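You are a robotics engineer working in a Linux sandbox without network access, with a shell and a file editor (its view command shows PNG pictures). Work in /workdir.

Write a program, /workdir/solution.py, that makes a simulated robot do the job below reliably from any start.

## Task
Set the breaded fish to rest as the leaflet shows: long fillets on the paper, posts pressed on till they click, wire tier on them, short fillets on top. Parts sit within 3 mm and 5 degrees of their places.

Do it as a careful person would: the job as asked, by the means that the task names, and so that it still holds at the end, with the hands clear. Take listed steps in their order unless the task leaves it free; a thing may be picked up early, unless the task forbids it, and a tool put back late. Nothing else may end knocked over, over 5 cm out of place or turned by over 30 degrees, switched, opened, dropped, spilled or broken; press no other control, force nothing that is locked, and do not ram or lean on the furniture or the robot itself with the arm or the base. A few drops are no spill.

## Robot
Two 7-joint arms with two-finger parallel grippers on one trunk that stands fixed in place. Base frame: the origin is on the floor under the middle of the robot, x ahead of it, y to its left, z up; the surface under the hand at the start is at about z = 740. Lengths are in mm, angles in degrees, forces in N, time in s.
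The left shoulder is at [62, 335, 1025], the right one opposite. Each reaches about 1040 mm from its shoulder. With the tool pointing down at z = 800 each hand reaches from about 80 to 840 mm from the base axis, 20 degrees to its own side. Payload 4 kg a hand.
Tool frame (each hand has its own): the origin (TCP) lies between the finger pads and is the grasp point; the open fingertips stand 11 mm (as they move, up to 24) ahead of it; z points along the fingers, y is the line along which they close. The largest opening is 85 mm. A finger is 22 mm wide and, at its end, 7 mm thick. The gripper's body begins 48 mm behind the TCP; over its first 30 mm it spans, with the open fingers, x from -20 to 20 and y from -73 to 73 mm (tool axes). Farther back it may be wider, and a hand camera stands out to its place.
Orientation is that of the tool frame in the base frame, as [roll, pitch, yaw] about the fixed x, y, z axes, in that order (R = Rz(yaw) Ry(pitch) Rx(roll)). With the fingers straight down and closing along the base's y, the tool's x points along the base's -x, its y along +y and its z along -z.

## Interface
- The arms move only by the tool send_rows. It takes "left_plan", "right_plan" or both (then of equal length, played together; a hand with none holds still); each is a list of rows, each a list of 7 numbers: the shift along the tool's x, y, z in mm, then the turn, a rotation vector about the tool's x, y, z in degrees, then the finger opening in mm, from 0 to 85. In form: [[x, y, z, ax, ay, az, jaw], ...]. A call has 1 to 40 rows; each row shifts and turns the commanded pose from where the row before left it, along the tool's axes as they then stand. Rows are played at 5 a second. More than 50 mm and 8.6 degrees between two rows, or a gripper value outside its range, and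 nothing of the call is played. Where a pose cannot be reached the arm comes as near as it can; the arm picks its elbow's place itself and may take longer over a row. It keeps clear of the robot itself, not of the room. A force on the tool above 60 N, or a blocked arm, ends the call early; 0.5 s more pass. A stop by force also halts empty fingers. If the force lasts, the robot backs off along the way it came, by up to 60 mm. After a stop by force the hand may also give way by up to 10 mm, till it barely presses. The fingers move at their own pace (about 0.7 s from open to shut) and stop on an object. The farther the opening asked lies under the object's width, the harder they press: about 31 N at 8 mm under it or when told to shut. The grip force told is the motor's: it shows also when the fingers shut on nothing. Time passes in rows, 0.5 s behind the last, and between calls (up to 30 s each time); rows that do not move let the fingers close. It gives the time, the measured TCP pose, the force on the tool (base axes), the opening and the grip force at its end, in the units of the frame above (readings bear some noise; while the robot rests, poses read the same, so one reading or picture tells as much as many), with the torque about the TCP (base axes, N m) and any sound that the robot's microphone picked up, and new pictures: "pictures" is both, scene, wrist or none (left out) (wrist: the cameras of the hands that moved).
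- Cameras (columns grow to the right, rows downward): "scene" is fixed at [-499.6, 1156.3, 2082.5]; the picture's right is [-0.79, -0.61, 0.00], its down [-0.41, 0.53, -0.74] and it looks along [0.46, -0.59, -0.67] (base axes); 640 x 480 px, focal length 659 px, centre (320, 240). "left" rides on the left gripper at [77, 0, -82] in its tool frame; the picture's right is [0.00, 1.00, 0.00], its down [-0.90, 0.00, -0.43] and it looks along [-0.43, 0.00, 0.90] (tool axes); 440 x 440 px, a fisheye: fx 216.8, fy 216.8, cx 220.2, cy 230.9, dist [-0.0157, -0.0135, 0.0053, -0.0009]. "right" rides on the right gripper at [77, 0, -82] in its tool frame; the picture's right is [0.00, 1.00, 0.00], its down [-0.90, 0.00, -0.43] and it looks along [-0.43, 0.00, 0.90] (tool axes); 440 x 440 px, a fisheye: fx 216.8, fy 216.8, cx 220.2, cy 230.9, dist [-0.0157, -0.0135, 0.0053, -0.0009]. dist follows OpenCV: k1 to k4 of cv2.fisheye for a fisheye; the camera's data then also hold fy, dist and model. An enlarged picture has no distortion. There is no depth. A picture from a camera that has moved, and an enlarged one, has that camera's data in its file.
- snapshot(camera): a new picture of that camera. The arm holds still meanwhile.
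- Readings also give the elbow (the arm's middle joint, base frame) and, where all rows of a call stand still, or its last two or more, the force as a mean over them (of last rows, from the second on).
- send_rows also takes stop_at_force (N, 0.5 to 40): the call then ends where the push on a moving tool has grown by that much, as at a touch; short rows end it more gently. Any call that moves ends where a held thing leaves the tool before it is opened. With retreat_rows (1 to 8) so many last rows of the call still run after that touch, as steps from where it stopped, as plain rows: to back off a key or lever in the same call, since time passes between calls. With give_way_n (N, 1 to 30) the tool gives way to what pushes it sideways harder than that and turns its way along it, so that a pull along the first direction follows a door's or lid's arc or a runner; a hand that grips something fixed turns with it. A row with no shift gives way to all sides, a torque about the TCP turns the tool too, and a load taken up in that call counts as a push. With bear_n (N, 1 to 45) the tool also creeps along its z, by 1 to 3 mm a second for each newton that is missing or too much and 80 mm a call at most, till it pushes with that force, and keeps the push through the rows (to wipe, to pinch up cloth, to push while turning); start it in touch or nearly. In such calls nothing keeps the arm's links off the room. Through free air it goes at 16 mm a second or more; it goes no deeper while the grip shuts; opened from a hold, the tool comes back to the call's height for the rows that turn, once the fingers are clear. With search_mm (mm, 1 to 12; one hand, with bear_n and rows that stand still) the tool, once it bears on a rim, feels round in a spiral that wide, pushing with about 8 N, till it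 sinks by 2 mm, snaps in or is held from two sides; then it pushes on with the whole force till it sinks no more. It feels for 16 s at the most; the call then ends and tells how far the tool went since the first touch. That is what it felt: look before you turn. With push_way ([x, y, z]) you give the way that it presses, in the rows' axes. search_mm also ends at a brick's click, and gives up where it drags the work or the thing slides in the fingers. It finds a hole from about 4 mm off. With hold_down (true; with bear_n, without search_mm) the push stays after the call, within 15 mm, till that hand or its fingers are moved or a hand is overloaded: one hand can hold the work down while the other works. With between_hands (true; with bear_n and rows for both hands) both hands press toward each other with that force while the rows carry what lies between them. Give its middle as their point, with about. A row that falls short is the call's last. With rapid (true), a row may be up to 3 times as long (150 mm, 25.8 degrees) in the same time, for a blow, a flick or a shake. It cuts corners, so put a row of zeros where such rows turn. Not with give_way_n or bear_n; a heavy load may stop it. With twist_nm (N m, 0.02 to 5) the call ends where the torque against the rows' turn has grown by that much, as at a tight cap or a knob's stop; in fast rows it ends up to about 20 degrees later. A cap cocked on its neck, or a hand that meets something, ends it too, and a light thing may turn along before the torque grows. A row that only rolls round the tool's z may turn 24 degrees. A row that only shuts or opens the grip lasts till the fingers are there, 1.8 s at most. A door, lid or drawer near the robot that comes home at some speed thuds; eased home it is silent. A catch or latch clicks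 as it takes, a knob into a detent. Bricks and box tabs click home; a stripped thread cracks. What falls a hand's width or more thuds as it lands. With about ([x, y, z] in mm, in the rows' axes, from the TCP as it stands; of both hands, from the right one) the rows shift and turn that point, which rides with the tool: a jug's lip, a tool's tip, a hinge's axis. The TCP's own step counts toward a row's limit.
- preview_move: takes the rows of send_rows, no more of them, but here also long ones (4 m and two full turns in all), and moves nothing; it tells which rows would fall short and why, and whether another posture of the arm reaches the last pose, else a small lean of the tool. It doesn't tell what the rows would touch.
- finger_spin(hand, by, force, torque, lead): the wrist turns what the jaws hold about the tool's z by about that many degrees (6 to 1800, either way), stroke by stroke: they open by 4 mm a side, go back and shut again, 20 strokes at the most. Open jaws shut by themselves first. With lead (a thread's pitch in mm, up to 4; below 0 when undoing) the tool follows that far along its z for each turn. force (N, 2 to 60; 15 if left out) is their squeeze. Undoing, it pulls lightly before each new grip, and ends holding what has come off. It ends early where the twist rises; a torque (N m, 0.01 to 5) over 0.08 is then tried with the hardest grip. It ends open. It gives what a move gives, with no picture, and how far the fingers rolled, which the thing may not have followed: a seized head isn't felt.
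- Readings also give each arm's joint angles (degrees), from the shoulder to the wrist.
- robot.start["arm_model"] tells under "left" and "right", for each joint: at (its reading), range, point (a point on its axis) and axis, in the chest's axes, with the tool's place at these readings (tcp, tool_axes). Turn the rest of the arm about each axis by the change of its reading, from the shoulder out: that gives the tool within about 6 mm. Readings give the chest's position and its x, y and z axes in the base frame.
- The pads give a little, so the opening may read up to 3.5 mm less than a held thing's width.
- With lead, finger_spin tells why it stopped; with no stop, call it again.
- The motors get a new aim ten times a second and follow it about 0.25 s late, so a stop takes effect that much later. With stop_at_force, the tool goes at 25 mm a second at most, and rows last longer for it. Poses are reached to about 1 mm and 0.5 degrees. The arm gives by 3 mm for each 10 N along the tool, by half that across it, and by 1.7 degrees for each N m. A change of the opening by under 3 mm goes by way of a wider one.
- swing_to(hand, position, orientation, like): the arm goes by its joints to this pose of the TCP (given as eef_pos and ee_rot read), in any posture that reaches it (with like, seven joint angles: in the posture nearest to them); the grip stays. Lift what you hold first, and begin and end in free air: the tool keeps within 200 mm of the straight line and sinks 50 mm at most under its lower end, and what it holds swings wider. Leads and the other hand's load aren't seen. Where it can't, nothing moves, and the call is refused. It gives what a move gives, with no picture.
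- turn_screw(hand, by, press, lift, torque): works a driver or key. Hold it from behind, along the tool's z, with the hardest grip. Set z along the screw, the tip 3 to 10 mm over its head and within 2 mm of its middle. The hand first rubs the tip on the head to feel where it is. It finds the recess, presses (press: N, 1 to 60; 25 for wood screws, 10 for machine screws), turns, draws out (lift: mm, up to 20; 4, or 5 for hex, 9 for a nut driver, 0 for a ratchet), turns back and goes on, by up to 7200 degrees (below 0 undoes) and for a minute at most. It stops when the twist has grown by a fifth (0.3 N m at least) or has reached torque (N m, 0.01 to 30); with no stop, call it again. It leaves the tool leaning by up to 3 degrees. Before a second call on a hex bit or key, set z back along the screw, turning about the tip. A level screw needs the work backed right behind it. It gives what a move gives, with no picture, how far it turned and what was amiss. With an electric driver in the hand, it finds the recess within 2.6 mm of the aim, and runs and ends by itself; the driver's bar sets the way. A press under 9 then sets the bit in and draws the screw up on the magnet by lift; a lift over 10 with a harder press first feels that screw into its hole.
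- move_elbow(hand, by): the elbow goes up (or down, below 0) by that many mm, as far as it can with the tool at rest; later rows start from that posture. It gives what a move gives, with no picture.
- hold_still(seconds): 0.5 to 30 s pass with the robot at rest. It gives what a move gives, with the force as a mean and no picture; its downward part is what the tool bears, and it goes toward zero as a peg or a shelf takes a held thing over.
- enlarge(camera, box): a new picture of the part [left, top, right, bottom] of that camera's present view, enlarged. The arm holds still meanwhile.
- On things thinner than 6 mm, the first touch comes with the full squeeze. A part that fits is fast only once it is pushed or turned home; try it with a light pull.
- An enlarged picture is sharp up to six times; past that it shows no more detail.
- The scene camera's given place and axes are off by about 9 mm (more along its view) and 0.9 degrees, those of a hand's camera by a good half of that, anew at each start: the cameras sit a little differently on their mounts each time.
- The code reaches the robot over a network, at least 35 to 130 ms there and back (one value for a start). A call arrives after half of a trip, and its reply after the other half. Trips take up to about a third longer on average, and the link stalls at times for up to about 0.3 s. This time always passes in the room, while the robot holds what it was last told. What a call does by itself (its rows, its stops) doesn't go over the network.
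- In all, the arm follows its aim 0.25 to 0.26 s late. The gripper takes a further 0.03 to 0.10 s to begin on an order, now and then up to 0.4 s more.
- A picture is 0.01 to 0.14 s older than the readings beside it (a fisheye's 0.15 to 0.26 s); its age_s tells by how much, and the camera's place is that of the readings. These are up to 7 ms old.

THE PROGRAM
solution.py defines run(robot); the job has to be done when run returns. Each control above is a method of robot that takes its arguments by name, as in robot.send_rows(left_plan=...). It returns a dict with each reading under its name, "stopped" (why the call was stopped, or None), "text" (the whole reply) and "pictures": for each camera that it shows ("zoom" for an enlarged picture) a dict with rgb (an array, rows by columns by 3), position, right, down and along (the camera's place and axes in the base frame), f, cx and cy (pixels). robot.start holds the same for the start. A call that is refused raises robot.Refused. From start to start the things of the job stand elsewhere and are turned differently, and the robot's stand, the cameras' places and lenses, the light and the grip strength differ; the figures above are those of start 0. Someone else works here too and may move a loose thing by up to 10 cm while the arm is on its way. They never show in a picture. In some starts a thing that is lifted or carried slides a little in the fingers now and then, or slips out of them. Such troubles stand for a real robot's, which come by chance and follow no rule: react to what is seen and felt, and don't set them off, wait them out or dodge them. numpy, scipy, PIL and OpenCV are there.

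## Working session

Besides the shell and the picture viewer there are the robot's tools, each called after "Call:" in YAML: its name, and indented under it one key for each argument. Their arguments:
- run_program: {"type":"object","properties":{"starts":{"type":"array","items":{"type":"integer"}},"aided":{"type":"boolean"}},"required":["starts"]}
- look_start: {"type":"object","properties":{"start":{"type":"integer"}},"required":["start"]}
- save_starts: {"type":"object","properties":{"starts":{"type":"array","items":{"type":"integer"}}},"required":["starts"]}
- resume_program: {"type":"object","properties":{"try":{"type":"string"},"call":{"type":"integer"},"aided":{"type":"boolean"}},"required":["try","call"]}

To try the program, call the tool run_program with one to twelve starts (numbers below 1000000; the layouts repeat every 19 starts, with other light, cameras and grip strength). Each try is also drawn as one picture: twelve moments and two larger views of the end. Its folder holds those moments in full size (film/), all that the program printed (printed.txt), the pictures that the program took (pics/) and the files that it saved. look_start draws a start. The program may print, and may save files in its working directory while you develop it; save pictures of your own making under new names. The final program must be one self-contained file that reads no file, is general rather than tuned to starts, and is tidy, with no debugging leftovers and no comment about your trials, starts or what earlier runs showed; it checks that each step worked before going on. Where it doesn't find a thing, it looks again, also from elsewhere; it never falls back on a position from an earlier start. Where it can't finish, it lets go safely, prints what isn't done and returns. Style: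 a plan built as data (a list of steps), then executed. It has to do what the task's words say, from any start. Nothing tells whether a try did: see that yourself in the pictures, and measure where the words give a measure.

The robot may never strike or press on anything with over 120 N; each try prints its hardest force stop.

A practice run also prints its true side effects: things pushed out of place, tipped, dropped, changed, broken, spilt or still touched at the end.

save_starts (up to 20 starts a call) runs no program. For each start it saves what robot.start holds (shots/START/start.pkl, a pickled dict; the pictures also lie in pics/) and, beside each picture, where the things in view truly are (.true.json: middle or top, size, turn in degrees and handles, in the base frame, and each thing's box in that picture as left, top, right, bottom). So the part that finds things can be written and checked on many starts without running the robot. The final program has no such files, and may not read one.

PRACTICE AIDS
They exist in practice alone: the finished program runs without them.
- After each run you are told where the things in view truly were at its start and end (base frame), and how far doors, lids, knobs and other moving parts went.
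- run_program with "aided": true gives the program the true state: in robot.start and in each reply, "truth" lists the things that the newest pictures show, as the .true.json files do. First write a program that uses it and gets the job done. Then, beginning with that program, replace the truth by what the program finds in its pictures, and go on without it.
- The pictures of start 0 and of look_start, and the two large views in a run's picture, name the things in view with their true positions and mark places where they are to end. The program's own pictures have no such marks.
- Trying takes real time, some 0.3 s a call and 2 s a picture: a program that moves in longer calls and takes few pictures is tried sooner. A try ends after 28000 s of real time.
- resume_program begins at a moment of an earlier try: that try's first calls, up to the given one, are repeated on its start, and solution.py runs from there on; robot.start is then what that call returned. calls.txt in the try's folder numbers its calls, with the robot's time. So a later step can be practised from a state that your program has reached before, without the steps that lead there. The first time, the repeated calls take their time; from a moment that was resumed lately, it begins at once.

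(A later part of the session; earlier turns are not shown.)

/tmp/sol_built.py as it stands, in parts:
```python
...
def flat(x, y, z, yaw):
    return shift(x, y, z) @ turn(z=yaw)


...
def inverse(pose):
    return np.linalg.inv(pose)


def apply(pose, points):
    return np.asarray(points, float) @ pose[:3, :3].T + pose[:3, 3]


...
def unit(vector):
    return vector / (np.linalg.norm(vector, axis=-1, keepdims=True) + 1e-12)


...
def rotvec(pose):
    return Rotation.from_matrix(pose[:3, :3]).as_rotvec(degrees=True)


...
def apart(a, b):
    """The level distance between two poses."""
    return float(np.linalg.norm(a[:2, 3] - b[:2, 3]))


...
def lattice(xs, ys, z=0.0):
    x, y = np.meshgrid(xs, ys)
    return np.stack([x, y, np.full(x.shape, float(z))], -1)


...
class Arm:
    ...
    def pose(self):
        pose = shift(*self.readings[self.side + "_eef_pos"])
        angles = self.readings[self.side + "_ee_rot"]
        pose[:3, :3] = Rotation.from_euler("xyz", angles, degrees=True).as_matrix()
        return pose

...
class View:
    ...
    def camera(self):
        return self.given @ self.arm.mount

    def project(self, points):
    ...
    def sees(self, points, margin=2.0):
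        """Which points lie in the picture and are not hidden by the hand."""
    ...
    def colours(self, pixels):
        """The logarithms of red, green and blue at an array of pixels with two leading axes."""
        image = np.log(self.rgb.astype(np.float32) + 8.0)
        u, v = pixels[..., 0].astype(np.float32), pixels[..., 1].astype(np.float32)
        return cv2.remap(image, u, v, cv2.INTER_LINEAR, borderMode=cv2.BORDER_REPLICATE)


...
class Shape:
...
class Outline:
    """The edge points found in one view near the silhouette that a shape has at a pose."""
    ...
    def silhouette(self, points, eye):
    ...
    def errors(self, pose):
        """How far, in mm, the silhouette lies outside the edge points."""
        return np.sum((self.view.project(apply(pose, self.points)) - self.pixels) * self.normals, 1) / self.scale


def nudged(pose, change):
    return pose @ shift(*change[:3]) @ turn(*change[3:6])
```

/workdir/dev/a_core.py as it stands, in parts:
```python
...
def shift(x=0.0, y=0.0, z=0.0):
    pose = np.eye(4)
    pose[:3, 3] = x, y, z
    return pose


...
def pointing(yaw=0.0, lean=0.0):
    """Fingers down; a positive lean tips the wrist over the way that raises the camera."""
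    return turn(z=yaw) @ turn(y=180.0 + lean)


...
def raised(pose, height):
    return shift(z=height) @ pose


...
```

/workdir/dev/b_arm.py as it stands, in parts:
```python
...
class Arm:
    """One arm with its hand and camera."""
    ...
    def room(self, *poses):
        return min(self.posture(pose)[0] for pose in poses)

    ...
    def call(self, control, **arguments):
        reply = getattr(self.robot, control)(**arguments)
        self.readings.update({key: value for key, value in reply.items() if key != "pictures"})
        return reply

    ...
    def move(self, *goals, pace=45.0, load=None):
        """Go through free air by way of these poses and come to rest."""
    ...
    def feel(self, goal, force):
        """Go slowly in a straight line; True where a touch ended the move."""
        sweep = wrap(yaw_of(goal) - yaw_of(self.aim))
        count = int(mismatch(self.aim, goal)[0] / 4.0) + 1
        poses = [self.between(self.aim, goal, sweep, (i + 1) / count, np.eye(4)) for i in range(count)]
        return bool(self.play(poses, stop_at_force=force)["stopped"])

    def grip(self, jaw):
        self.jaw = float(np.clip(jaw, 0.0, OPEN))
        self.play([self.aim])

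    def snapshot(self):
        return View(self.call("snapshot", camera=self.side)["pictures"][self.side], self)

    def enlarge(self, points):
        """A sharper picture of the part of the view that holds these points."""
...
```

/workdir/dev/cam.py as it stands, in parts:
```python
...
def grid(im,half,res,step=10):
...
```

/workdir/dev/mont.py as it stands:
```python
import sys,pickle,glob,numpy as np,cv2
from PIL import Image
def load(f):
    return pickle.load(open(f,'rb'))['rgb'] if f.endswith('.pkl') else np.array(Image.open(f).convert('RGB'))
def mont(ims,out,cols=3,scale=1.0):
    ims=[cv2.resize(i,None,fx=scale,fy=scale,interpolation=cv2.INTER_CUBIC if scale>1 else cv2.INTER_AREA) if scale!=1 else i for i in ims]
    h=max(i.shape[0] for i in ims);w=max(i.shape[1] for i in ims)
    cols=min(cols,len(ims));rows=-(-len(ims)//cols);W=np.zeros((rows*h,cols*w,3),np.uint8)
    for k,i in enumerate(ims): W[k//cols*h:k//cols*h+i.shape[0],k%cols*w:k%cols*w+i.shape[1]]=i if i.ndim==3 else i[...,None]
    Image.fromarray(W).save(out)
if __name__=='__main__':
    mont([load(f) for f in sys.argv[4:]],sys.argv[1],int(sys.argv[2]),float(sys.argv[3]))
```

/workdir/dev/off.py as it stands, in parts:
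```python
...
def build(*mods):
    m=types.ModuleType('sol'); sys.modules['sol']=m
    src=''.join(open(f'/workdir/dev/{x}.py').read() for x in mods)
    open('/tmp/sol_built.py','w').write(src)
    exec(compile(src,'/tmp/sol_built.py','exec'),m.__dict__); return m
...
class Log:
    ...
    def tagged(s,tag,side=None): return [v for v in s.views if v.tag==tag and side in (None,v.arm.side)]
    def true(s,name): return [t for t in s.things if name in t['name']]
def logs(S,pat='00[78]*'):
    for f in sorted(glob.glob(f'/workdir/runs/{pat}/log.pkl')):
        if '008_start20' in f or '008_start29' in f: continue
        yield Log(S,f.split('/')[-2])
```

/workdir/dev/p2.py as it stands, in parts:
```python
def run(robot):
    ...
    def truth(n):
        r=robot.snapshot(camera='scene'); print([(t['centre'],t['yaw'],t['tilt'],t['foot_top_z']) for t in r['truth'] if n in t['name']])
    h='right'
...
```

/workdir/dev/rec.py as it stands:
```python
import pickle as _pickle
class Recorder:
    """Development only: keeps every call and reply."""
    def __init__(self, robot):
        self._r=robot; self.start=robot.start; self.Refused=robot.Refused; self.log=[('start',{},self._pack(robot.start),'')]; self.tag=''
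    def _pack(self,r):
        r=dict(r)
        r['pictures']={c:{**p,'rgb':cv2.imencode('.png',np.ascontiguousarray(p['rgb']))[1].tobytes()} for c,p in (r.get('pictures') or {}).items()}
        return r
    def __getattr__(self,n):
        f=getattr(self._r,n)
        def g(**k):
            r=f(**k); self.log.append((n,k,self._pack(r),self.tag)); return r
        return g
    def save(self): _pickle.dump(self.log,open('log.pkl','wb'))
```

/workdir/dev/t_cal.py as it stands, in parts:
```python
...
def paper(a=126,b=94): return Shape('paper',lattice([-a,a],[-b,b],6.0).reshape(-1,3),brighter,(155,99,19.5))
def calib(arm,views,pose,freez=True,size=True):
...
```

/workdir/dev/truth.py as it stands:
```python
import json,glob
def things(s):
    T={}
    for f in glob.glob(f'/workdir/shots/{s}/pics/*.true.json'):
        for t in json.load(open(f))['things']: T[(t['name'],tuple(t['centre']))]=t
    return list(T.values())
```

```bash
cd /workdir; cat > dev/t_cal2.py <<'E'
from t_cal import *
np.set_printoptions(precision=2,suppress=True,linewidth=200)
X=[]
for g in logs(S):
    t=g.true('pan')[0]; pose=flat(*t['centre'][:2],740,t['yaw'])
    for side in ('left','right'):
        V=[v for v in g.views if v.arm.side==side and v.sees(apply(pose,lattice([-126,0,126],[-94,0,94],6)).reshape(-1,3)).mean()>.5 and apart(v.camera,pose)<330]
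        x,P,m,n=calib(g.arms[side],V,pose); X.append(x)
        print(g.name,side[0],len(V),x[:6],x[6:10],x[10:],round(m,2),n)
print(np.mean(X,0),np.std(X,0))
E
cd dev; python3 t_cal2.py
```

```text
007_start4 l 8 [ 5.18 -1.55  6.69  0.09  0.85 -0.7 ] [-0.21 -0.24  0.4   0.18] [-0.03  0.07  0.12] 0.1 474
007_start4 r 5 [ 2.92 -1.74 -3.86  0.57  0.19 -0.18] [-0.58 -0.7   0.65  0.21] [ 0.23  0.25 -0.02] 0.07 264
007_start8 l 7 [-2.87 -1.09 17.58 -0.05 -0.21  0.2 ] [ 0.6  -0.75 -0.34 -0.2 ] [-0.5  -0.35  0.38] 0.11 456
007_start8 r 3 [ 6.69 -2.28 -3.25  0.42 -0.05 -0.29] [-0.41 -0.35 -1.01 -0.22] [-1.14 -0.99  0.15] 0.06 174
008_start19 l 12 [-1.2   8.85 -4.44 -0.64 -0.1   0.14] [ 0.41 -0.95  0.17  0.01] [-0.51 -0.33  0.54] 0.16 588
008_start19 r 8 [-3.93 -5.75  1.46 -0.45  0.43 -0.14] [-0.58 -1.13 -0.31  0.02] [0.15 0.26 0.02] 0.12 505
008_start21 l 11 [-0.48  6.48  4.38  0.27 -0.29  0.25] [ 0.36 -0.49  0.43 -0.03] [-0.26 -0.16  0.42] 0.14 596
008_start21 r 9 [-1.06  4.1  11.6  -0.58  0.32 -0.02] [-0.45 -0.79  0.1   0.01] [ 0.12  0.23 -0.03] 0.12 513
008_start22 l 11 [-4.7   4.33 -2.95 -0.59 -0.01 -0.2 ] [-0.98 -0.16  0.29 -0.27] [-0.48 -0.35  0.55] 0.14 560
008_start22 r 8 [-3.31  1.86  9.93  0.38  0.43  0.06] [-0.16  0.2   0.66 -0.27] [ 0.73  0.87 -0.24] 0.12 472
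008_start25 l 11 [-0.46  1.21 -5.24  0.13 -0.12 -0.15] [-0.92 -0.1  -0.52 -0.02] [-0.79 -0.46  0.61] 0.14 655
008_start25 r 6 [-5.74 -0.38 -4.71  0.08 -0.06 -0.18] [-0.98  0.47  0.37  0.03] [0.17 0.18 0.51] 0.1 362
008_start26 l 11 [-1.88  3.22 -9.49  0.47 -0.18  0.37] [ 0.02 -0.54  0.55  0.09] [-0.64 -0.45  0.42] 0.13 560
008_start26 r 7 [-6.65  4.9  -4.2  -0.12  0.2   0.23] [ 0.08 -1.15  0.23  0.04] [-0.05  0.12  0.16] 0.1 413
008_start31 l 10 [ 3.53 -1.49  1.66 -0.17  0.17  0.23] [-0.35 -0.23  0.83  0.14] [-0.82 -0.22  0.64] 0.2 600
008_start31 r 9 [ 4.66  2.32 -6.66  0.01 -0.17  0.01] [ 0.26 -0.47 -0.17 -0.01] [-0.9  -0.75  0.45] 0.13 406
008_start32 l 12 [-0.16  0.84  2.04 -0.05  0.05 -0.35] [-0.91  0.21  0.84  0.35] [-0.05  0.03  0.22] 0.14 695
008_start32 r 6 [-4.49 -0.35 -6.58 -0.52  0.34  0.39] [-0.81  0.87 -0.42  0.12] [-2.13 -1.63  0.74] 0.1 328
008_start33 l 11 [ 3.15 -2.47 -9.36  0.03  0.44  0.13] [0.99 0.7  0.87 0.37] [-0.36 -0.34  0.24] 0.13 620
008_start33 r 7 [ 0.35 -3.7  -1.06  0.12  0.36  0.28] [ 0.93  0.22 -0.7   0.15] [-0.5  -0.26  0.4 ] 0.12 375
008_start35 l 12 [0.76 2.42 8.95 0.14 0.37 0.12] [-0.3   0.84  0.41  0.24] [-0.29 -0.13  0.28] 0.14 743
008_start35 r 9 [-0.39  4.29 -5.09  0.04  0.02  0.63] [0.4  0.66 0.01 0.19] [-0.67 -0.15  0.32] 0.12 403
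008_start36 l 12 [ 2.44 -2.05 -8.53 -0.94  0.37  0.69] [-0.28 -0.3   0.32  0.35] [-0.57 -0.37  0.52] 0.12 649
008_start36 r 8 [ 3.06  1.62  9.29 -0.07 -0.52  0.04] [-0.24 -0.14  0.41  0.48] [0.04 0.08 0.08] 0.1 477
[-0.19  0.98 -0.08 -0.06  0.12  0.06 -0.17 -0.18  0.17  0.08 -0.39 -0.2   0.31] [3.54 3.39 7.27 0.38 0.3  0.31 0.57 0.59 0.5  0.2  0.56 0.47 0.24]
```

```bash
cd /workdir; cat > dev/t_cal3.py <<'E'
from t_cal import *
np.set_printoptions(precision=2,suppress=True,linewidth=200)
def calib2(arm,views,pose,lens):
    x=np.zeros(16); sh=paper()
    base=[(v.focal.copy(),v.centre.copy(),list(v.dist)) for v in views]
    def state(x):
        for v,(f,c,d) in zip(views,base):
            v.focal=f*(1+x[11]/100); v.centre=c+x[12:14]; v.dist=[d[0]+x[14]/100,d[1]+x[15]/100]+d[2:]
        arm.mount=nudged(np.eye(4),x[:6]); return pose@flat(*x[6:10])
    for reach in (14,10,6,4,3,2.5):
        P=state(x); O=[Outline(v,sh,P,reach) for v in views]
        def f(x):
            P=state(x); return np.concatenate([o.errors(P)+x[10]/o.scale for o in O]+[x[:3]/30,x[3:6]/5,x[8:9]/20,x[10:11]/(5 if reach<6 else .05),x[11:]/np.where(np.array(lens)*(reach<6),20,.001)])
        r=least_squares(f,x,loss='soft_l1' if reach>5 else 'cauchy',f_scale=reach/8); x=r.x
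    per=[np.median(abs(o.errors(state(x))+x[10]/o.scale)) for o in O]
    state(np.zeros(16))
    return x,np.median(abs(r.fun)),np.array(per)
for g in list(logs(S,'008_start[123][1269]')):
    t=g.true('pan')[0]; pose=flat(*t['centre'][:2],740,t['yaw'])
    for side in ('left','right'):
        V=[v for v in g.views if v.arm.side==side and v.sees(apply(pose,lattice([-126,0,126],[-94,0,94],6)).reshape(-1,3)).mean()>.5 and apart(v.camera,pose)<330]
        for lens in ([0]*5,[1,1,1,0,0],[1]*5):
            x,m,per=calib2(g.arms[side],V,pose,lens)
            print(g.name[4:],side[0],len(V),x[:6],x[6:10],x[10:],round(m,3))
E
cd dev; python3 t_cal3.py
```

```text
start19 l 12 [-1.2   9.03 -4.94 -0.65 -0.11  0.15] [ 0.54 -0.96  0.65 -0.  ] [ 0.37  0.    0.    0.   -0.   -0.  ] 0.159
start19 l 12 [-1.28  9.36 -5.5  -0.71  0.23  0.2 ] [ 0.49 -0.94  0.75  0.01] [ 0.36  0.13  1.22  0.39 -0.   -0.  ] 0.151
start19 l 12 [-1.3   9.28 -6.08 -0.66  0.24  0.19] [ 0.47 -0.99  0.68  0.02] [ 0.36  0.51  1.2   0.19 -0.75  0.5 ] 0.145
start19 r 8 [-3.64 -5.8   1.59 -0.46  0.38 -0.14] [-0.55 -1.13 -0.28 -0.01] [ 0.11 -0.    0.   -0.   -0.   -0.  ] 0.135
start19 r 8 [-4.61 -6.3   3.03 -0.1   0.44 -0.09] [-0.58 -1.15 -0.3   0.02] [ 0.16 -0.51 -0.47 -1.62 -0.   -0.  ] 0.107
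start19 r 8 [-4.52 -6.89  0.6  -0.29  0.37 -0.06] [-0.53 -1.16 -0.38 -0.  ] [ 0.22  0.56 -0.64 -1.47 -1.25  0.47] 0.091
start21 l 11 [-0.43  6.5   4.27  0.28 -0.3   0.24] [ 0.39 -0.46  0.54 -0.03] [ 0.31  0.    0.   -0.   -0.   -0.  ] 0.157
start21 l 11 [-0.45  6.41  4.2   0.46 -0.18  0.25] [ 0.36 -0.49  0.52 -0.04] [ 0.32  0.03  0.41 -0.69 -0.   -0.  ] 0.144
start21 l 11 [-0.58  6.26  3.45  0.46 -0.15  0.24] [ 0.33 -0.52  0.48 -0.02] [ 0.33  0.33  0.44 -0.82 -0.1  -0.13] 0.14
start21 r 9 [-1.02  3.96 11.69 -0.6   0.31 -0.02] [-0.47 -0.75 -0.01  0.02] [ 0.06 -0.    0.    0.   -0.   -0.  ] 0.117
start21 r 9 [-1.57  3.8  12.65 -0.59  0.36 -0.01] [-0.45 -0.78  0.15  0.03] [ 0.07 -0.36 -0.24 -0.21 -0.   -0.  ] 0.113
start21 r 9 [-1.52  3.82 10.8  -0.65  0.2   0.  ] [-0.36 -0.83  0.32  0.01] [ 0.07  0.46 -0.77 -0.13 -0.89  0.28] 0.097
start22 l 11 [-4.56  4.14 -3.27 -0.62 -0.04 -0.2 ] [-1.   -0.12  0.48 -0.27] [ 0.37  0.    0.   -0.    0.    0.  ] 0.14
start22 l 11 [-4.75  4.41 -3.97 -0.21  0.17 -0.23] [-1.03 -0.17  0.45 -0.27] [ 0.39  0.2   0.61 -1.34  0.    0.  ] 0.144
start22 l 11 [-4.99  4.38 -3.44 -0.3   0.05 -0.23] [-1.   -0.15  0.48 -0.26] [ 0.39 -0.04 -0.02 -1.    0.2   0.07] 0.144
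start22 r 8 [-2.43  1.77 10.26  0.34  0.27  0.05] [-0.12  0.23  0.7  -0.32] [ 0.15 -0.    0.    0.   -0.   -0.  ] 0.137
start22 r 8 [-1.9   1.36  9.93 -0.1   0.77  0.08] [-0.14  0.27  0.58 -0.39] [ 0.13  0.17  2.23  1.3  -0.   -0.  ] 0.124
start22 r 8 [-1.72  1.05  8.29 -0.21  0.79  0.11] [-0.11  0.24  0.43 -0.39] [ 0.15  1.04  2.5   1.42 -1.18  0.65] 0.121
start26 l 11 [-1.45  3.24 -9.7   0.49 -0.27  0.4 ] [ 0.05 -0.53  0.74  0.  ] [ 0.13  0.    0.   -0.    0.    0.  ] 0.136
start26 l 11 [ -1.65   3.28 -10.07   0.74  -0.21   0.37] [ 0.03 -0.58  0.71  0.02] [ 0.13  0.13  0.06 -0.89  0.    0.  ] 0.13
start26 l 11 [-1.68  3.29 -9.73  0.76 -0.21  0.37] [ 0.04 -0.58  0.72  0.02] [ 0.13 -0.07  0.04 -0.93  0.48 -0.37] 0.129
start26 r 7 [-6.4   4.69 -4.25 -0.17  0.16  0.23] [ 0.07 -1.17  0.34  0.01] [ 0.2  0.   0.  -0.  -0.  -0. ] 0.101
start26 r 7 [-6.42  4.65 -4.2  -0.09  0.12  0.25] [ 0.07 -1.17  0.33 -0.  ] [ 0.21 -0.02 -0.15 -0.32 -0.   -0.  ] 0.101
start26 r 7 [-6.71  4.34 -5.82 -0.17  0.04  0.27] [ 0.07 -1.18  0.3  -0.01] [ 0.27  0.68 -0.62 -0.36 -1.17  0.56] 0.095
start31 l 10 [ 4.19 -2.02  1.62 -0.22  0.07  0.21] [-0.36 -0.22  0.82  0.13] [ 0.41  0.    0.   -0.   -0.   -0.  ] 0.256
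start31 l 10 [ 4.4  -2.2   1.91  0.03  0.31  0.26] [-0.37 -0.26  0.61  0.1 ] [ 0.41  0.01  1.   -0.96 -0.   -0.  ] 0.23
start31 l 10 [ 4.05 -2.29 -0.19 -0.2   0.26  0.27] [-0.22 -0.21  0.9   0.13] [ 0.29  1.15  0.63 -0.32 -2.01  1.3 ] 0.204
start31 r 9 [ 3.63  2.69 -7.33  0.09  0.03  0.  ] [ 0.32 -0.47  0.26  0.11] [ 0.02  0.   -0.    0.   -0.   -0.  ] 0.134
start31 r 9 [ 4.07  2.8  -7.93 -0.04  0.05 -0.01] [ 0.28 -0.48  0.16  0.09] [ 0.02  0.22  0.39  0.55 -0.   -0.  ] 0.137
start31 r 9 [ 3.71  2.73 -8.93 -0.16 -0.49 -0.04] [ 0.33 -0.46  0.14  0.08] [ 0.03  0.67 -1.9   0.88 -0.59 -0.03] 0.144
start32 l 12 [-0.11  0.89  1.93 -0.05  0.04 -0.36] [-0.9   0.21  0.94  0.35] [ 0.22 -0.    0.    0.   -0.   -0.  ] 0.143
start32 l 12 [ 0.06  0.7   2.56 -0.13  0.22 -0.32] [-0.94  0.19  0.91  0.34] [ 0.23 -0.17  0.76  0.21 -0.   -0.  ] 0.134
start32 l 12 [ 0.07  0.65  2.27 -0.16  0.22 -0.32] [-0.91  0.2   0.96  0.34] [ 0.22  0.    0.79  0.24 -0.4   0.28] 0.131
start32 r 6 [ -3.45  -0.09 -11.09  -0.51   0.11   0.69] [-0.8   0.86 -0.   -0.26] [ 0.57 -0.   -0.   -0.   -0.   -0.  ] 0.095
start32 r 6 [-3.67 -0.57 -9.38  0.17 -0.08  0.65] [-0.8   0.85  0.04 -0.23] [ 0.61 -0.62 -0.88 -2.76 -0.   -0.  ] 0.088
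start32 r 6 [-3.4  -0.55 -9.03  0.25  0.06  0.7 ] [-0.8   0.85  0.13 -0.29] [ 0.49 -0.59 -0.14 -3.06  1.11 -4.83] 0.084
start36 l 12 [ 2.65 -1.75 -8.8  -0.89  0.33  0.68] [-0.29 -0.32  0.64  0.34] [ 0.24  0.    0.   -0.    0.    0.  ] 0.144
start36 l 12 [ 2.62 -1.69 -9.1  -0.71  0.41  0.67] [-0.3  -0.32  0.62  0.34] [ 0.26  0.09  0.29 -0.61 -0.   -0.  ] 0.151
start36 l 12 [ 2.64 -1.74 -9.18 -0.7   0.43  0.67] [-0.3  -0.33  0.62  0.34] [ 0.26  0.11  0.37 -0.67  0.09 -0.13] 0.149
start36 r 8 [ 3.13  1.59  9.31 -0.08 -0.53  0.04] [-0.24 -0.14  0.41  0.48] [ 0.11 -0.    0.   -0.   -0.   -0.  ] 0.092
start36 r 8 [ 3.34  1.41  9.2  -0.12 -0.32  0.08] [-0.26 -0.13  0.36  0.44] [ 0.11  0.06  0.94  0.02 -0.   -0.  ] 0.088
start36 r 8 [ 3.51  1.26  7.67 -0.16 -0.39  0.1 ] [-0.2  -0.14  0.35  0.42] [ 0.12  0.75  0.83  0.01 -0.67  0.21] 0.094
```

```bash
cd /workdir; cat > dev/mkcal.py <<'E'
from t_cal import *
import pickle
C={}
for g in logs(S):
    t=g.true('pan')[0]; pose=flat(*t['centre'][:2],740,t['yaw'])
    for side in ('left','right'):
        V=[v for v in g.views if v.arm.side==side and v.sees(apply(pose,lattice([-126,0,126],[-94,0,94],6)).reshape(-1,3)).mean()>.5 and apart(v.camera,pose)<330]
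        x,P,m,n=calib(g.arms[side],V,pose,freez=False,size=False); C[g.name,side]=g.arms[side].mount
pickle.dump(C,open('/workdir/dev/mounts.pkl','wb'))
E
cd dev; python3 mkcal.py; cat >> off.py <<'E'
def calibrated(g):
    C=pickle.load(open('/workdir/dev/mounts.pkl','rb'))
    for s,a in g.arms.items(): a.mount=C[g.name,s]
    return g
E
cat > t_mos.py <<'E'
from t_cal import *
ims=[]
for n in ('008_start19','008_start22','008_start31','008_start36'):
    g=calibrated(Log(S,n))
    G=lattice(np.arange(160,920,2.),np.arange(-680,820,2.),755).transpose(1,0,2)[::-1,::-1]
    acc=0;W=0
    for v in g.tagged('survey'):
        d=unit(G-v.camera[:3,3]); w=v.sees(G)*(-d[...,2])**24
        acc=acc+w[...,None]*v.colours(v.project(G)); W=W+w
    im=np.exp(acc/(W[...,None]+1e-30))-8
    ims.append(np.clip(im,0,255).astype(np.uint8))
mont(ims,'/workdir/my/c.png',2,1)
E
time python3 t_mos.py
```

```text
real	0m22.200s
user	0m18.128s
sys	0m4.019s
```

View /workdir/my/c.png

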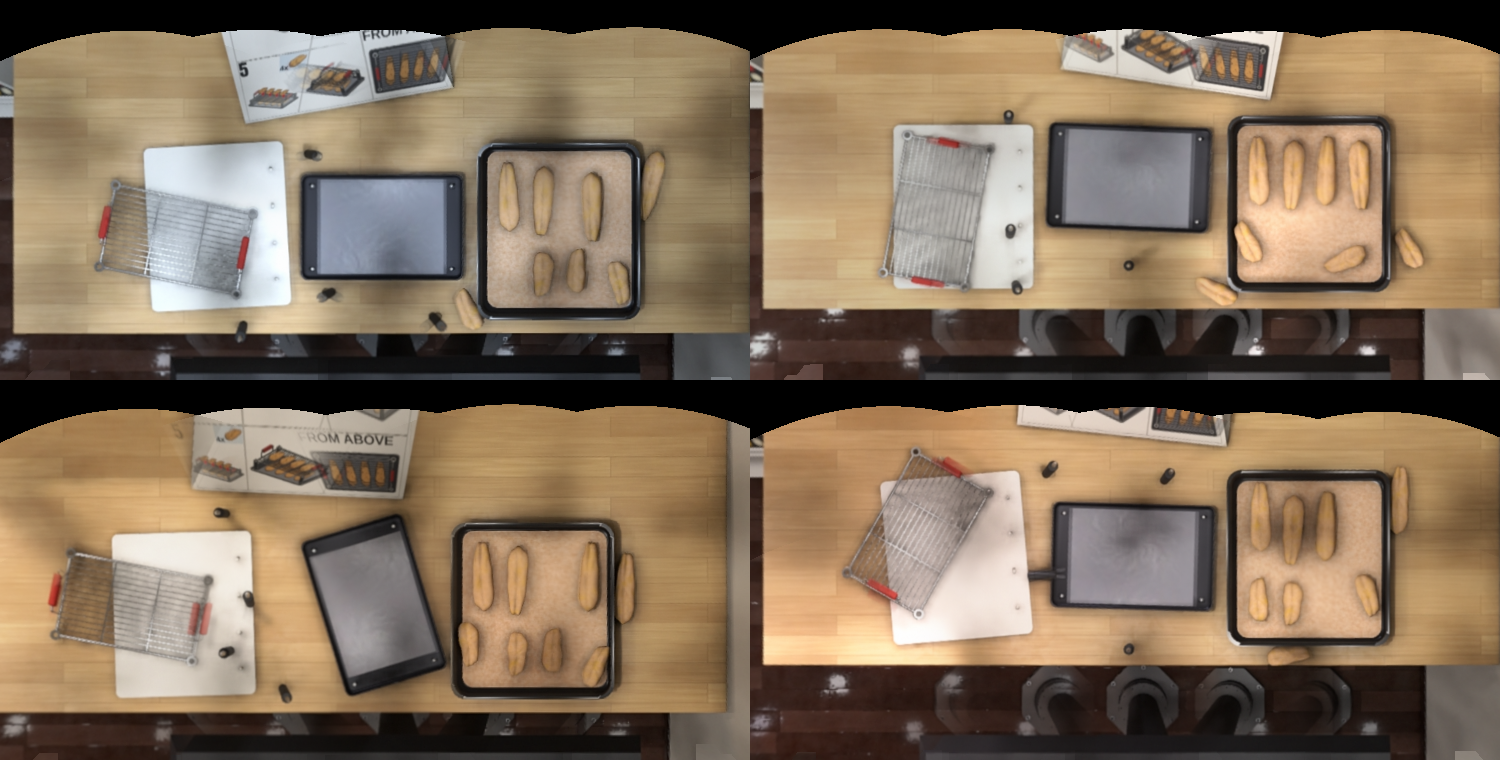

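```bash
cd /workdir; cat > dev/p5.py <<'E'
def run(robot):
    robot=Recorder(robot)
    try: go(robot)
    finally: robot.save()
def go(robot):
    rd=dict(robot.start); L,R=Arm(robot,'left',rd),Arm(robot,'right',rd)
    L.move(shift(323,450,1000)@pointing(180)); R.move(shift(400,-250,1000)@pointing(180))
    T=robot.call('snapshot',camera='scene')['truth'] if False else robot.start['truth']
    pan=[t for t in T if 'pan' in t['name']][0]; P=flat(*pan['centre'][:2],740,pan['yaw']); c=np.array(pan['centre'])
    robot.tag='calib'; a=R
    az=np.degrees(np.arctan2(*(c-a.shoulder)[1::-1]))
    def look(c,yaw,lean,d):
        g=pointing(yaw,lean); cam=g@a.nominal
        g[:3,3]=c-d*cam[:3,2]-cam[:3,3]
        if a.room(g)<0 or g[2,3]<850: print('skip',yaw,lean,d); return False
        a.move(g); a.snapshot(); return True
    for yaw,lean,d in ((180,25,210),(270,0,300),(90,20,210),(40,-15,330),(140,0,230)): look(c,az+yaw,lean,d)
    for kind,x in (('long',50),('short',-20)):
        robot.tag='hover'
        F=[t for t in T if kind in t['name'] and t['centre'][2]>758]
        t=min(F,key=lambda t:abs(t['centre'][1]+300))
        F0=flat(*t['centre'][:2],752,t['yaw']); F1=P@shift(x,0,6)
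        G=max([shift(z=25)@pointing(k) for k in (90,-90)],key=lambda G:a.room(F0@G,F1@G))
        a.jaw=56; a.move(raised(F0@G,110)); a.snapshot(); a.move(raised(F0@G,60)); a.snapshot(); a.move(F0@G,pace=15); a.grip(25)
        robot.tag='held'; a.snapshot()
        a.move(raised(F0@G,110),raised(F1@G,110)); a.snapshot(); a.move(raised(F1@G,15)); a.snapshot()
        a.feel(raised(F1@G,-4),3); a.grip(52); robot.tag='set'; a.snapshot(); a.move(raised(F1@G,60)); a.snapshot();a.move(raised(F1@G,110)); a.snapshot()
    robot.tag='round'
    m=apply(P,[15,0,12])
    for yaw,lean,d in ((180,25,230),(180,-15,270),(240,-15,270),(270,-20,270),(310,-20,270),(120,-15,270),(90,-20,270),(45,-20,270),(90,25,230),(140,45,230)):
        if look(m,az+yaw,lean,d):
            a.enlarge(apply(P,lattice([-50,80],[-80,80],12)).reshape(-1,3))
    a.move(shift(323,-450,1000)@pointing(180))
E
cd dev; cat a_core.py b_arm.py c_view.py rec.py p5.py > ../solution.py; python3 - <<'E'
from truth import things
for s in range(19):
    T=things(s); p=[t for t in T if 'pan' in t['name']][0]; l=[t for t in T if 'leaf' in t['name']]
    print(s,p['centre'][:2],p['yaw'],[(t['centre'][:2],t['yaw']) for t in l][:1])
E
```

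```text
0 [465.0, 55.0] -90.0 [([805.0, 139.0], -80.0)]
1 [615.0, 155.0] -90.0 []
2 [515.0, 55.0] -90.0 []
3 [563.0, 61.0] -92.0 []
4 [610.0, 115.0] -89.0 []
5 [428.0, 110.0] -86.0 [([806.0, -7.0], -77.0)]
6 [515.0, 155.0] -90.0 []
7 [599.0, 59.0] -86.0 []
8 [642.0, 151.0] -88.0 []
9 [591.0, 115.0] -89.0 []
10 [635.0, 0.0] -93.0 []
11 [565.0, 5.0] -90.0 []
12 [468.0, 71.0] -163.0 [([787.0, 218.0], -93.0)]
13 [458.0, 140.0] -180.0 []
14 [563.0, 126.0] -180.0 []
15 [594.0, 155.0] -88.0 []
16 [457.0, 100.0] -179.0 [([794.0, 114.0], -86.0)]
17 [566.0, 53.0] -92.0 []
18 [560.0, 101.0] -93.0 []
```

Call:
run_program:
  starts: [19]
  aided: true

```text
start 19: the program ran to its end; ended at 145 s after 76 calls; force stops 0; side effects: none; picture: runs/009_start19/film.png
truly, at the start (base frame, mm): lined resting pan middle [465.0, 55.0, 750.0], turned -90.0 degrees; upper wire tier middle [440.0, 467.0, 769.0], turned 79.0 degrees; long breaded fillet middle [526.0, -198.0, 762.0], turned -87.0 degrees; long breaded fillet middle [518.0, -266.0, 762.0], turned 88.0 degrees; long breaded fillet middle [549.0, -483.0, 750.0], turned 77.0 degrees; long breaded fillet middle [506.0, -366.0, 762.0], turned 91.0 degrees; short breaded fillet middle [298.0, -116.0, 750.0], turned -64.0 degrees; short breaded fillet middle [371.0, -266.0, 762.0], turned 88.0 degrees; short breaded fillet middle [379.0, -334.0, 762.0], turned -92.0 degrees; short breaded fillet middle [355.0, -422.0, 762.0], turned 103.0 degrees; rack post middle [264.0, 334.0, 776.0], turned -131.0 degrees; rack post middle [282.0, -51.0, 776.0], turned 117.0 degrees; rack post middle [333.0, 161.0, 776.0], turned -170.0 degrees; rack post middle [611.0, 199.0, 776.0], turned -102.0 degrees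; black dredging tray middle [460.0, -300.0, 756.0], turned -90.0 degrees; resting stand leaflet middle [805.0, 139.0, 873.0], turned -80.0 degrees
truly, at the end (base frame, mm): lined resting pan middle [465.0, 55.0, 750.0], turned -90.0 degrees; upper wire tier middle [440.0, 467.0, 769.0], turned 79.0 degrees; long breaded fillet middle [526.0, -198.0, 762.0], turned -87.0 degrees; long breaded fillet middle [466.0, 5.0, 757.0], turned -90.0 degrees; long breaded fillet middle [549.0, -483.0, 750.0], turned 77.0 degrees; long breaded fillet middle [506.0, -366.0, 762.0], turned 91.0 degrees; short breaded fillet middle [298.0, -116.0, 750.0], turned -64.0 degrees; short breaded fillet middle [467.0, 74.0, 756.0], turned -91.0 degrees; short breaded fillet middle [379.0, -334.0, 762.0], turned -92.0 degrees; short breaded fillet middle [355.0, -422.0, 762.0], turned 103.0 degrees; rack post middle [264.0, 334.0, 776.0], turned -131.0 degrees; rack post middle [282.0, -51.0, 776.0], turned 117.0 degrees; rack post middle [333.0, 161.0, 776.0], turned -170.0 degrees; rack post middle [611.0, 199.0, 776.0], turned -102.0 degrees; white drying board middle [465.0, 384.0, 750.0], turned -87.0 degrees; black dredging tray middle [460.0, -300.0, 756.0], turned -90.0 degrees
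skip 224.10196293956233 -15 270
```

```bash
cd /workdir/dev; cat > t_a.py <<'E'
from t_cal import *
import pickle
np.set_printoptions(precision=2,suppress=True,linewidth=200)
g=Log(S,'009_start19'); t=g.true('pan')[0]; pose=flat(*t['centre'][:2],740,t['yaw'])
V=g.tagged('calib'); x,P,m,n=calib(g.arms['right'],V,pose,freez=False,size=False); print(x,m,n)
V=V+[v for v in g.tagged('round') if not v.zoom]; x,P,m,n=calib(g.arms['right'],V,pose,freez=False,size=False); print(x,m,n)
C=pickle.load(open('mounts.pkl','rb')); print(C['008_start19','right'][:3,3],rotvec(C['008_start19','right']));C[g.name,'right']=g.arms['right'].mount; C[g.name,'left']=np.eye(4); pickle.dump(C,open('mounts.pkl','wb'))
print([ (r['right_grip_width'],r['right_finger_force']) for n,k,r,tag in g.L if tag=='held' and n=='send_rows'])
mont([v.rgb for v in g.views if v.tag in('hover','held','set')][:8]+[v.rgb for v in g.tagged('round') if v.zoom][:4],'/workdir/my/c.png',4,.9)
E
python3 t_a.py
```

```text
[-4.7  -5.6   1.73 -0.45  0.58 -0.18 -0.35 -1.27  0.    0.11  0.    0.    0.06] 0.10134508002269635 316
[-4.26 -5.69  1.48 -0.46  0.49  0.04 -0.41 -1.21  0.   -0.13 -0.    0.    0.11] 0.10481445739911689 793
[-3.66 -5.59  1.37] [-0.45  0.39 -0.13]
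[(37.8, 43.6), (37.8, 44.1), (37.8, 43.7), (52.6, 0.0), (39.2, 43.7), (39.2, 43.5), (39.2, 43.9), (52.6, 0.0)]
```

View /workdir/my/c.png

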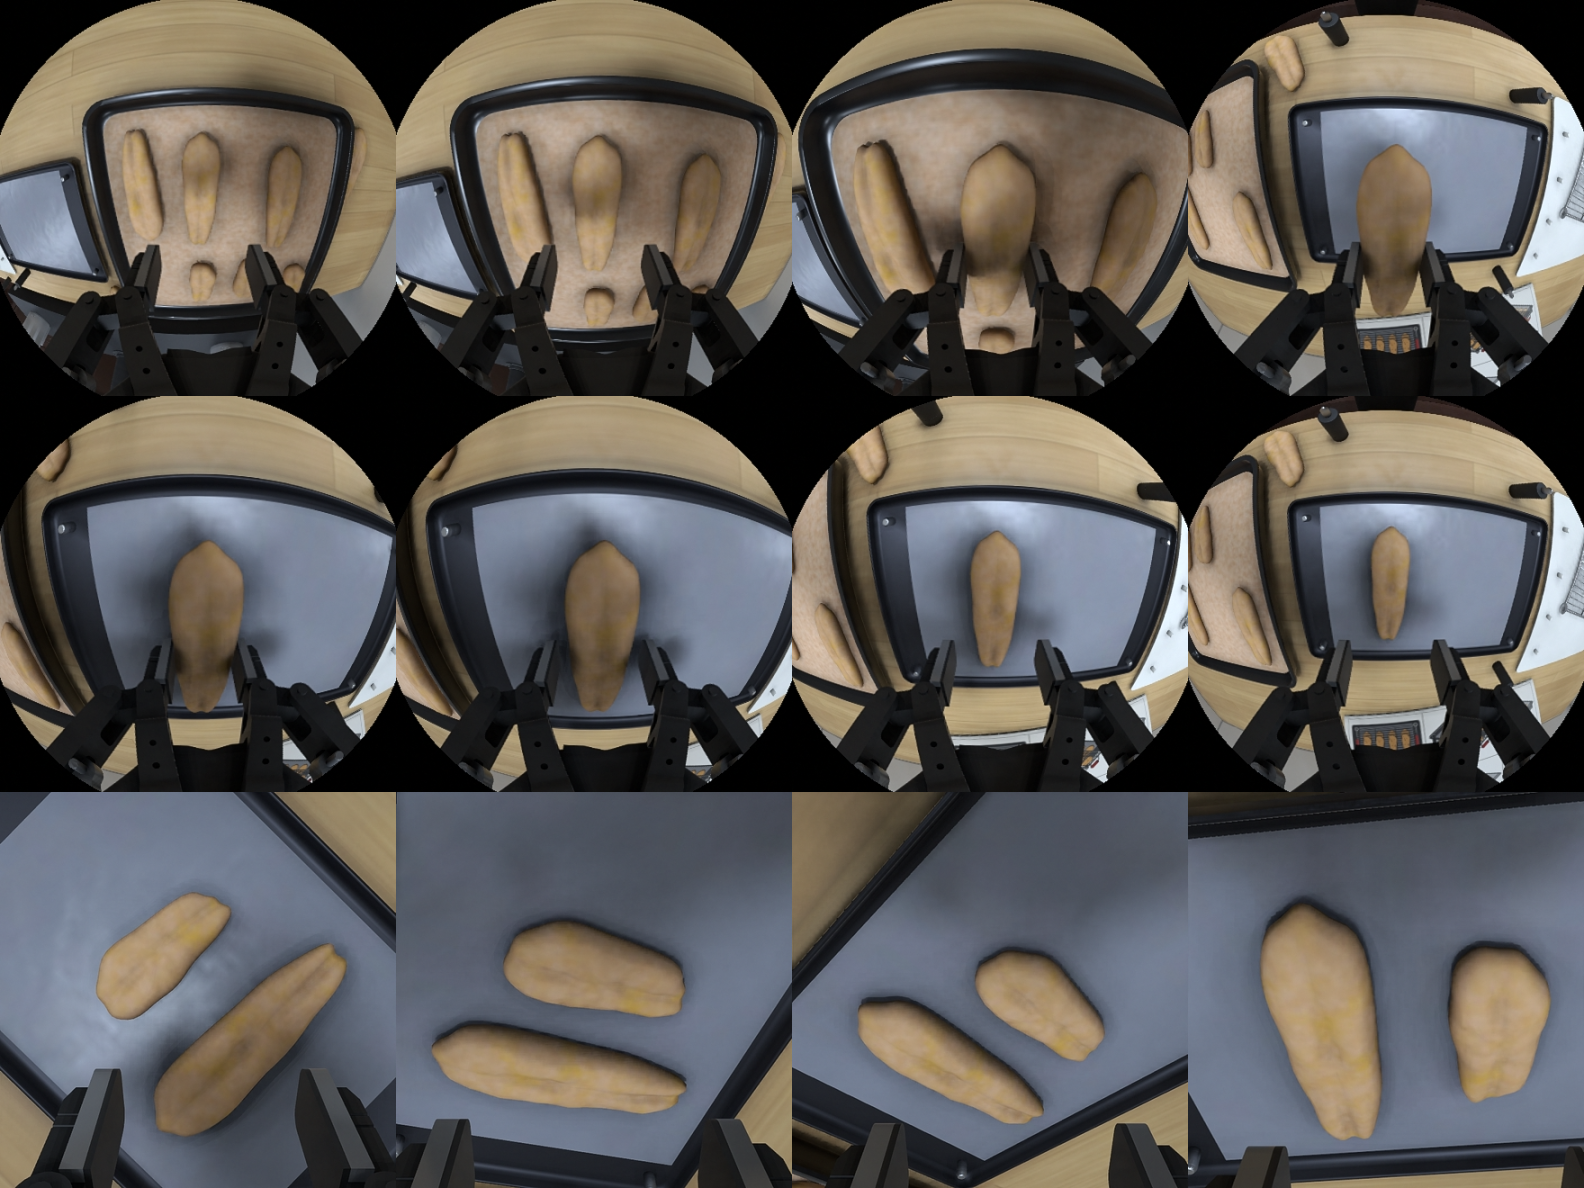

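```bash
cd /workdir/dev; cat > t_model.py <<'E'
from t_cal import *
np.set_printoptions(precision=1,suppress=True,linewidth=200)
g=calibrated(Log(S,'009_start19'))
ang=np.linspace(0,2*np.pi,16,endpoint=False)
def body(sec,p=2.6):
    c,s=np.cos(ang),np.sin(ang); c=np.sign(c)*abs(c)**(2/p); s=np.sign(s)*abs(s)**(2/p)
    return np.concatenate([np.stack([(l+r)/2+(r-l)/2*c,np.full(16,y),(b+t)/2+(t-b)/2*s],1) for y,l,r,b,t in sec])
D=np.stack([np.cos(np.linspace(0,2*np.pi,120,endpoint=False)),np.sin(np.linspace(0,2*np.pi,120,endpoint=False))])
for kind,pose,L,H in (('long',flat(466,5,746,-90),70,21),('short',flat(467,74,746,-91),44,20)):
    obs=[]
    for v in g.tagged('round'):
        if not v.zoom: continue
        im=np.log(v.rgb.astype(np.float32)+8); ch=cv2.GaussianBlur(im[...,0]-im[...,2],(0,0),1)
        ch=cv2.resize(ch,None,fx=3,fy=3,interpolation=cv2.INTER_CUBIC)
        n,lab=cv2.connectedComponents((ch>.18).astype(np.uint8))
        u=v.project(apply(pose,[0,0,12])); m=lab==lab[int(u[1]*3),int(u[0]*3)]
        c=max(cv2.findContours(m.astype(np.uint8),0,1)[0],key=len)[:,0]; c=(c-1)/3
        if c.min()<2 or c.max()>437 or not v.sees(apply(pose,lattice([-20,20],[-L,0,L],10))).all(): continue
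        obs.append((v,(c@D).max(0),v.focal[0]/np.linalg.norm(v.camera[:3,3]-pose[:3,3])))
    ys=L*np.array([-1,-.85,-.6,-.3,.1,.55,.85,1]); 
    w=np.array([4,14,20,20,19,16,12,8.]); t=H*np.array([.6,.85,1,1,1,.8,.6,.5]); b=np.array([4,1,0,0,0,0,0,1.])
    x0=np.concatenate([ys,-w,w,b,t,[2.4]])
    def f(x):
        P=apply(pose,body(x[:-1].reshape(5,-1).T,x[-1]))
        return np.concatenate([((v.project(P)@D).max(0)-h)/s for v,h,s in obs]+[(x-x0)*.12,np.minimum(x[24:32],0)*5,[(x[32:40].max()-H)*3]])
    r=least_squares(f,x0,loss='soft_l1',f_scale=.5,diff_step=None,x_scale=1.)
    sec=r.x[:-1].reshape(5,-1).T; print(kind,len(obs),'rms',np.sqrt(np.mean(r.fun[:120*len(obs)]**2)).round(2),'p',r.x[-1].round(2)); print(sec)
    print([np.sqrt(np.mean(e**2)).round(2) for e in r.fun[:120*len(obs)].reshape(-1,120)])
E
python3 t_model.py
```

```text
long 5 rms 0.5 p 3.99
[[-69.9  -4.    0.4   4.8  11.9]
 [-59.6 -17.   13.4   2.5  15.2]
 [-44.4 -21.9  18.8  -0.   16.6]
 [-27.6 -19.6  17.5  -0.   21. ]
 [  6.2 -17.4  16.   -0.   20.7]
 [ 40.3 -15.5  16.5  -0.   16.3]
 [ 60.7  -9.2  11.3  -0.   13.7]
 [ 66.4  -7.    6.5   2.9  10.5]]
[np.float64(0.58), np.float64(0.42), np.float64(0.39), np.float64(0.52), np.float64(0.55)]
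short 7 rms 0.45 p 3.15
[[-44.1  -1.2   9.1   4.2  13.8]
 [-39.7 -10.5  14.4  -0.   16.8]
 [-25.  -20.2  18.8  -0.   14.5]
 [-22.6 -19.8  18.2  -0.   20.1]
 [  0.2 -19.2  19.1  -0.   11.2]
 [ 27.2 -12.5  15.6   0.2  17.3]
 [ 32.8 -11.2  15.2   0.4  10.3]
 [ 40.6   1.9  12.3   2.8  11.3]]
[np.float64(0.39), np.float64(0.49), np.float64(0.46), np.float64(0.43), np.float64(0.34), np.float64(0.34), np.float64(0.64)]
```

```bash
cd /workdir/dev; sed -i 's/(x-x0)\*.12,/(x-x0)*np.r_[[.6]*8,[.1]*16,[.5]*16,[50]],/; s/\[2.4\]/[3.0]/; s/ch>.18/ch>.12/; s/t=H\*np.array(\[.6,.85,1,1,1,.8,.6,.5\])/t=H*np.array([.6,.8,.95,1,.95,.8,.65,.55])/; s/b=np.array(\[4,1,0,0,0,0,0,1.\])/b=np.array([4,1,0,0,0,0,0,3.])/' t_model.py; python3 t_model.py
```

```text
long 5 rms 0.52 p 3.0
[[-70.   -4.4   0.7   4.7  12.1]
 [-59.4 -17.5  13.9   1.1  16.6]
 [-43.1 -22.8  19.7  -0.2  17.5]
 [-21.1 -20.6  18.9   0.3  21.1]
 [  7.2 -17.   17.5   0.   21.1]
 [ 38.6 -16.8  17.1  -0.   15.2]
 [ 66.2  -7.6   7.1   1.8  11.2]
 [ 59.8  -2.6  12.7   1.1  13.9]]
[np.float64(0.62), np.float64(0.45), np.float64(0.47), np.float64(0.51), np.float64(0.55)]
short 7 rms 0.46 p 3.0
[[-44.2  -1.4   9.4   4.1  13.9]
 [-39.8 -10.7  14.6  -0.1  16.9]
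 [-25.5 -20.2  19.   -1.2  19.3]
 [-13.5 -19.7  18.4  -0.   20. ]
 [  3.9 -18.6  19.   -0.    9.8]
 [ 27.  -12.8  15.8   0.   17.6]
 [ 33.2 -11.2  15.3  -0.   10.9]
 [ 40.7   2.1  12.4   2.7  11.4]]
[np.float64(0.44), np.float64(0.49), np.float64(0.48), np.float64(0.37), np.float64(0.34), np.float64(0.38), np.float64(0.66)]/workdir/dev/t_model.py:6: RuntimeWarning: overflow encountered in power
  c,s=np.cos(ang),np.sin(ang); c=np.sign(c)*abs(c)**(2/p); s=np.sign(s)*abs(s)**(2/p)
/workdir/dev/t_model.py:6: RuntimeWarning: divide by zero encountered in power
  c,s=np.cos(ang),np.sin(ang); c=np.sign(c)*abs(c)**(2/p); s=np.sign(s)*abs(s)**(2/p)
/workdir/dev/t_model.py:6: RuntimeWarning: invalid value encountered in multiply
  c,s=np.cos(ang),np.sin(ang); c=np.sign(c)*abs(c)**(2/p); s=np.sign(s)*abs(s)**(2/p)
/tmp/sol_built.py:51: RuntimeWarning: invalid value encountered in matmul
  return np.asarray(points, float) @ pose[:3, :3].T + pose[:3, 3]
```

```bash
cd /workdir/dev; cat > e_shapes.py <<'E'
# ---------------------------------------------------------------- the things of the job

TABLE = 740.0


def loft(sections, power=3.0):
    """A body from its cross-sections along y: (y, left, right, bottom, top)."""
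    angles = np.linspace(0, 2 * np.pi, 16, endpoint=False)
    across, up = (np.sign(v) * np.abs(v) ** (2 / power) / 2 + 0.5 for v in (np.cos(angles), np.sin(angles)))
    return np.concatenate([np.stack([left + (right - left) * across, np.full(16, y), low + (top - low) * up], 1)
                           for y, left, right, low, top in sections])


def block(half_x, half_y, bottom, top):
    return np.array(list(itertools.product((-half_x, half_x), (-half_y, half_y), (bottom, top))), float)


LONG = Shape("long fillet", loft([
    (-68.5, -4, 1, 5, 12), (-58, -17, 14, 1, 16), (-42, -22, 19.5, 0, 18), (-20, -20, 18.5, 0, 21),
    (8, -17.5, 17.5, 0, 20.5), (40, -16, 17, 0, 15.5), (62, -9, 12, 1, 13.5), (68, -7, 7, 2, 11)]), browner)
SHORT = Shape("short fillet", loft([
    (-42.5, -1, 9.5, 4, 14), (-38, -10.5, 14.5, 0, 17), (-24, -20, 19, 0, 19), (-12, -19.5, 19, 0, 20),
    (5, -18, 19, 0, 18), (29, -12.5, 16, 0, 16.5), (35, -11, 15, 0, 12), (42.5, 2, 12.5, 3, 11.5)]), browner)
E
cat > t_prof.py <<'E'
import sys; sys.path.insert(0,'/workdir/dev')
from off import *
S=build('a_core','b_arm','c_view','d_fit','e_shapes'); globals().update({k:v for k,v in S.__dict__.items() if not k.startswith('_')})
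import matplotlib; matplotlib.use('Agg'); import matplotlib.pyplot as plt
steps=np.arange(-10,10.1,.5); D={}
for g in logs(S,'008*'):
    calibrated(g)
    for v in g.tagged('fillet')+g.tagged('survey'):
        for t in g.true('fillet'):
            pose=flat(*t['centre'][:2],t['foot_top_z'][0],t['yaw']); sh=LONG if 'long' in t['name'] else SHORT
            if apart(v.camera,pose)>130: continue
            eye=apply(inverse(pose),v.camera[:3,3]); o=Outline.__new__(Outline); pts=o.silhouette(sh.points,eye)
            px=v.project(apply(pose,pts)); n=unit(np.roll(px,-1,0)-np.roll(px,1,0))[:,::-1]*[1,-1]; n*=np.sign(np.sum(n*(px-px.mean(0))))
            sc=v.focal[0]/np.linalg.norm(eye); c=v.colours(px[:,None]+sc*steps[:,None]*n[:,None]); ok=v.sees(apply(pose,pts),8)&(c.min((1,2))>np.log(30))
            out=unit(pts[:,:2]*[1,.15]); facing=out@eye[:2]/eye[2]
            for k,m in (('near',facing>.2),('top',abs(facing)<=.2),('far',facing<-.2)):
                D.setdefault((v.tag,'tray' if pose[2,3]>745 else 'wood',k),[]).append(c[ok&m]-c[ok&m][:,:4].mean(1,keepdims=True))
fig,ax=plt.subplots(4,3,figsize=(15,12))
for i,(a,b) in enumerate([(a,b) for a in('fillet','survey') for b in ('tray','wood')]):
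    for j,k in enumerate(('near','top','far')):
        c=np.concatenate(D[a,b,k]); 
        for nm,y in (('L',c.mean(-1)),('R-G',3*(c[...,0]-c[...,1])),('G-B',3*(c[...,1]-c[...,2]))):
            l,=ax[i,j].plot(steps,np.median(y,0),label=nm); ax[i,j].fill_between(steps,*np.percentile(y,[20,80],0),alpha=.15,color=l.get_color())
        ax[i,j].set_title(f'{a} {b} {k} {len(c)}'); ax[i,j].grid()
ax[0,0].legend(); plt.tight_layout(); plt.savefig('/workdir/my/c.png',dpi=75)
E
python3 t_prof.py
```

```text
Traceback (most recent call last):
  File "/workdir/dev/t_prof.py", line 4, in <module>
    import matplotlib; matplotlib.use('Agg'); import matplotlib.pyplot as plt
    ^^^^^^^^^^^^^^^^^
ModuleNotFoundError: No module named 'matplotlib'
```

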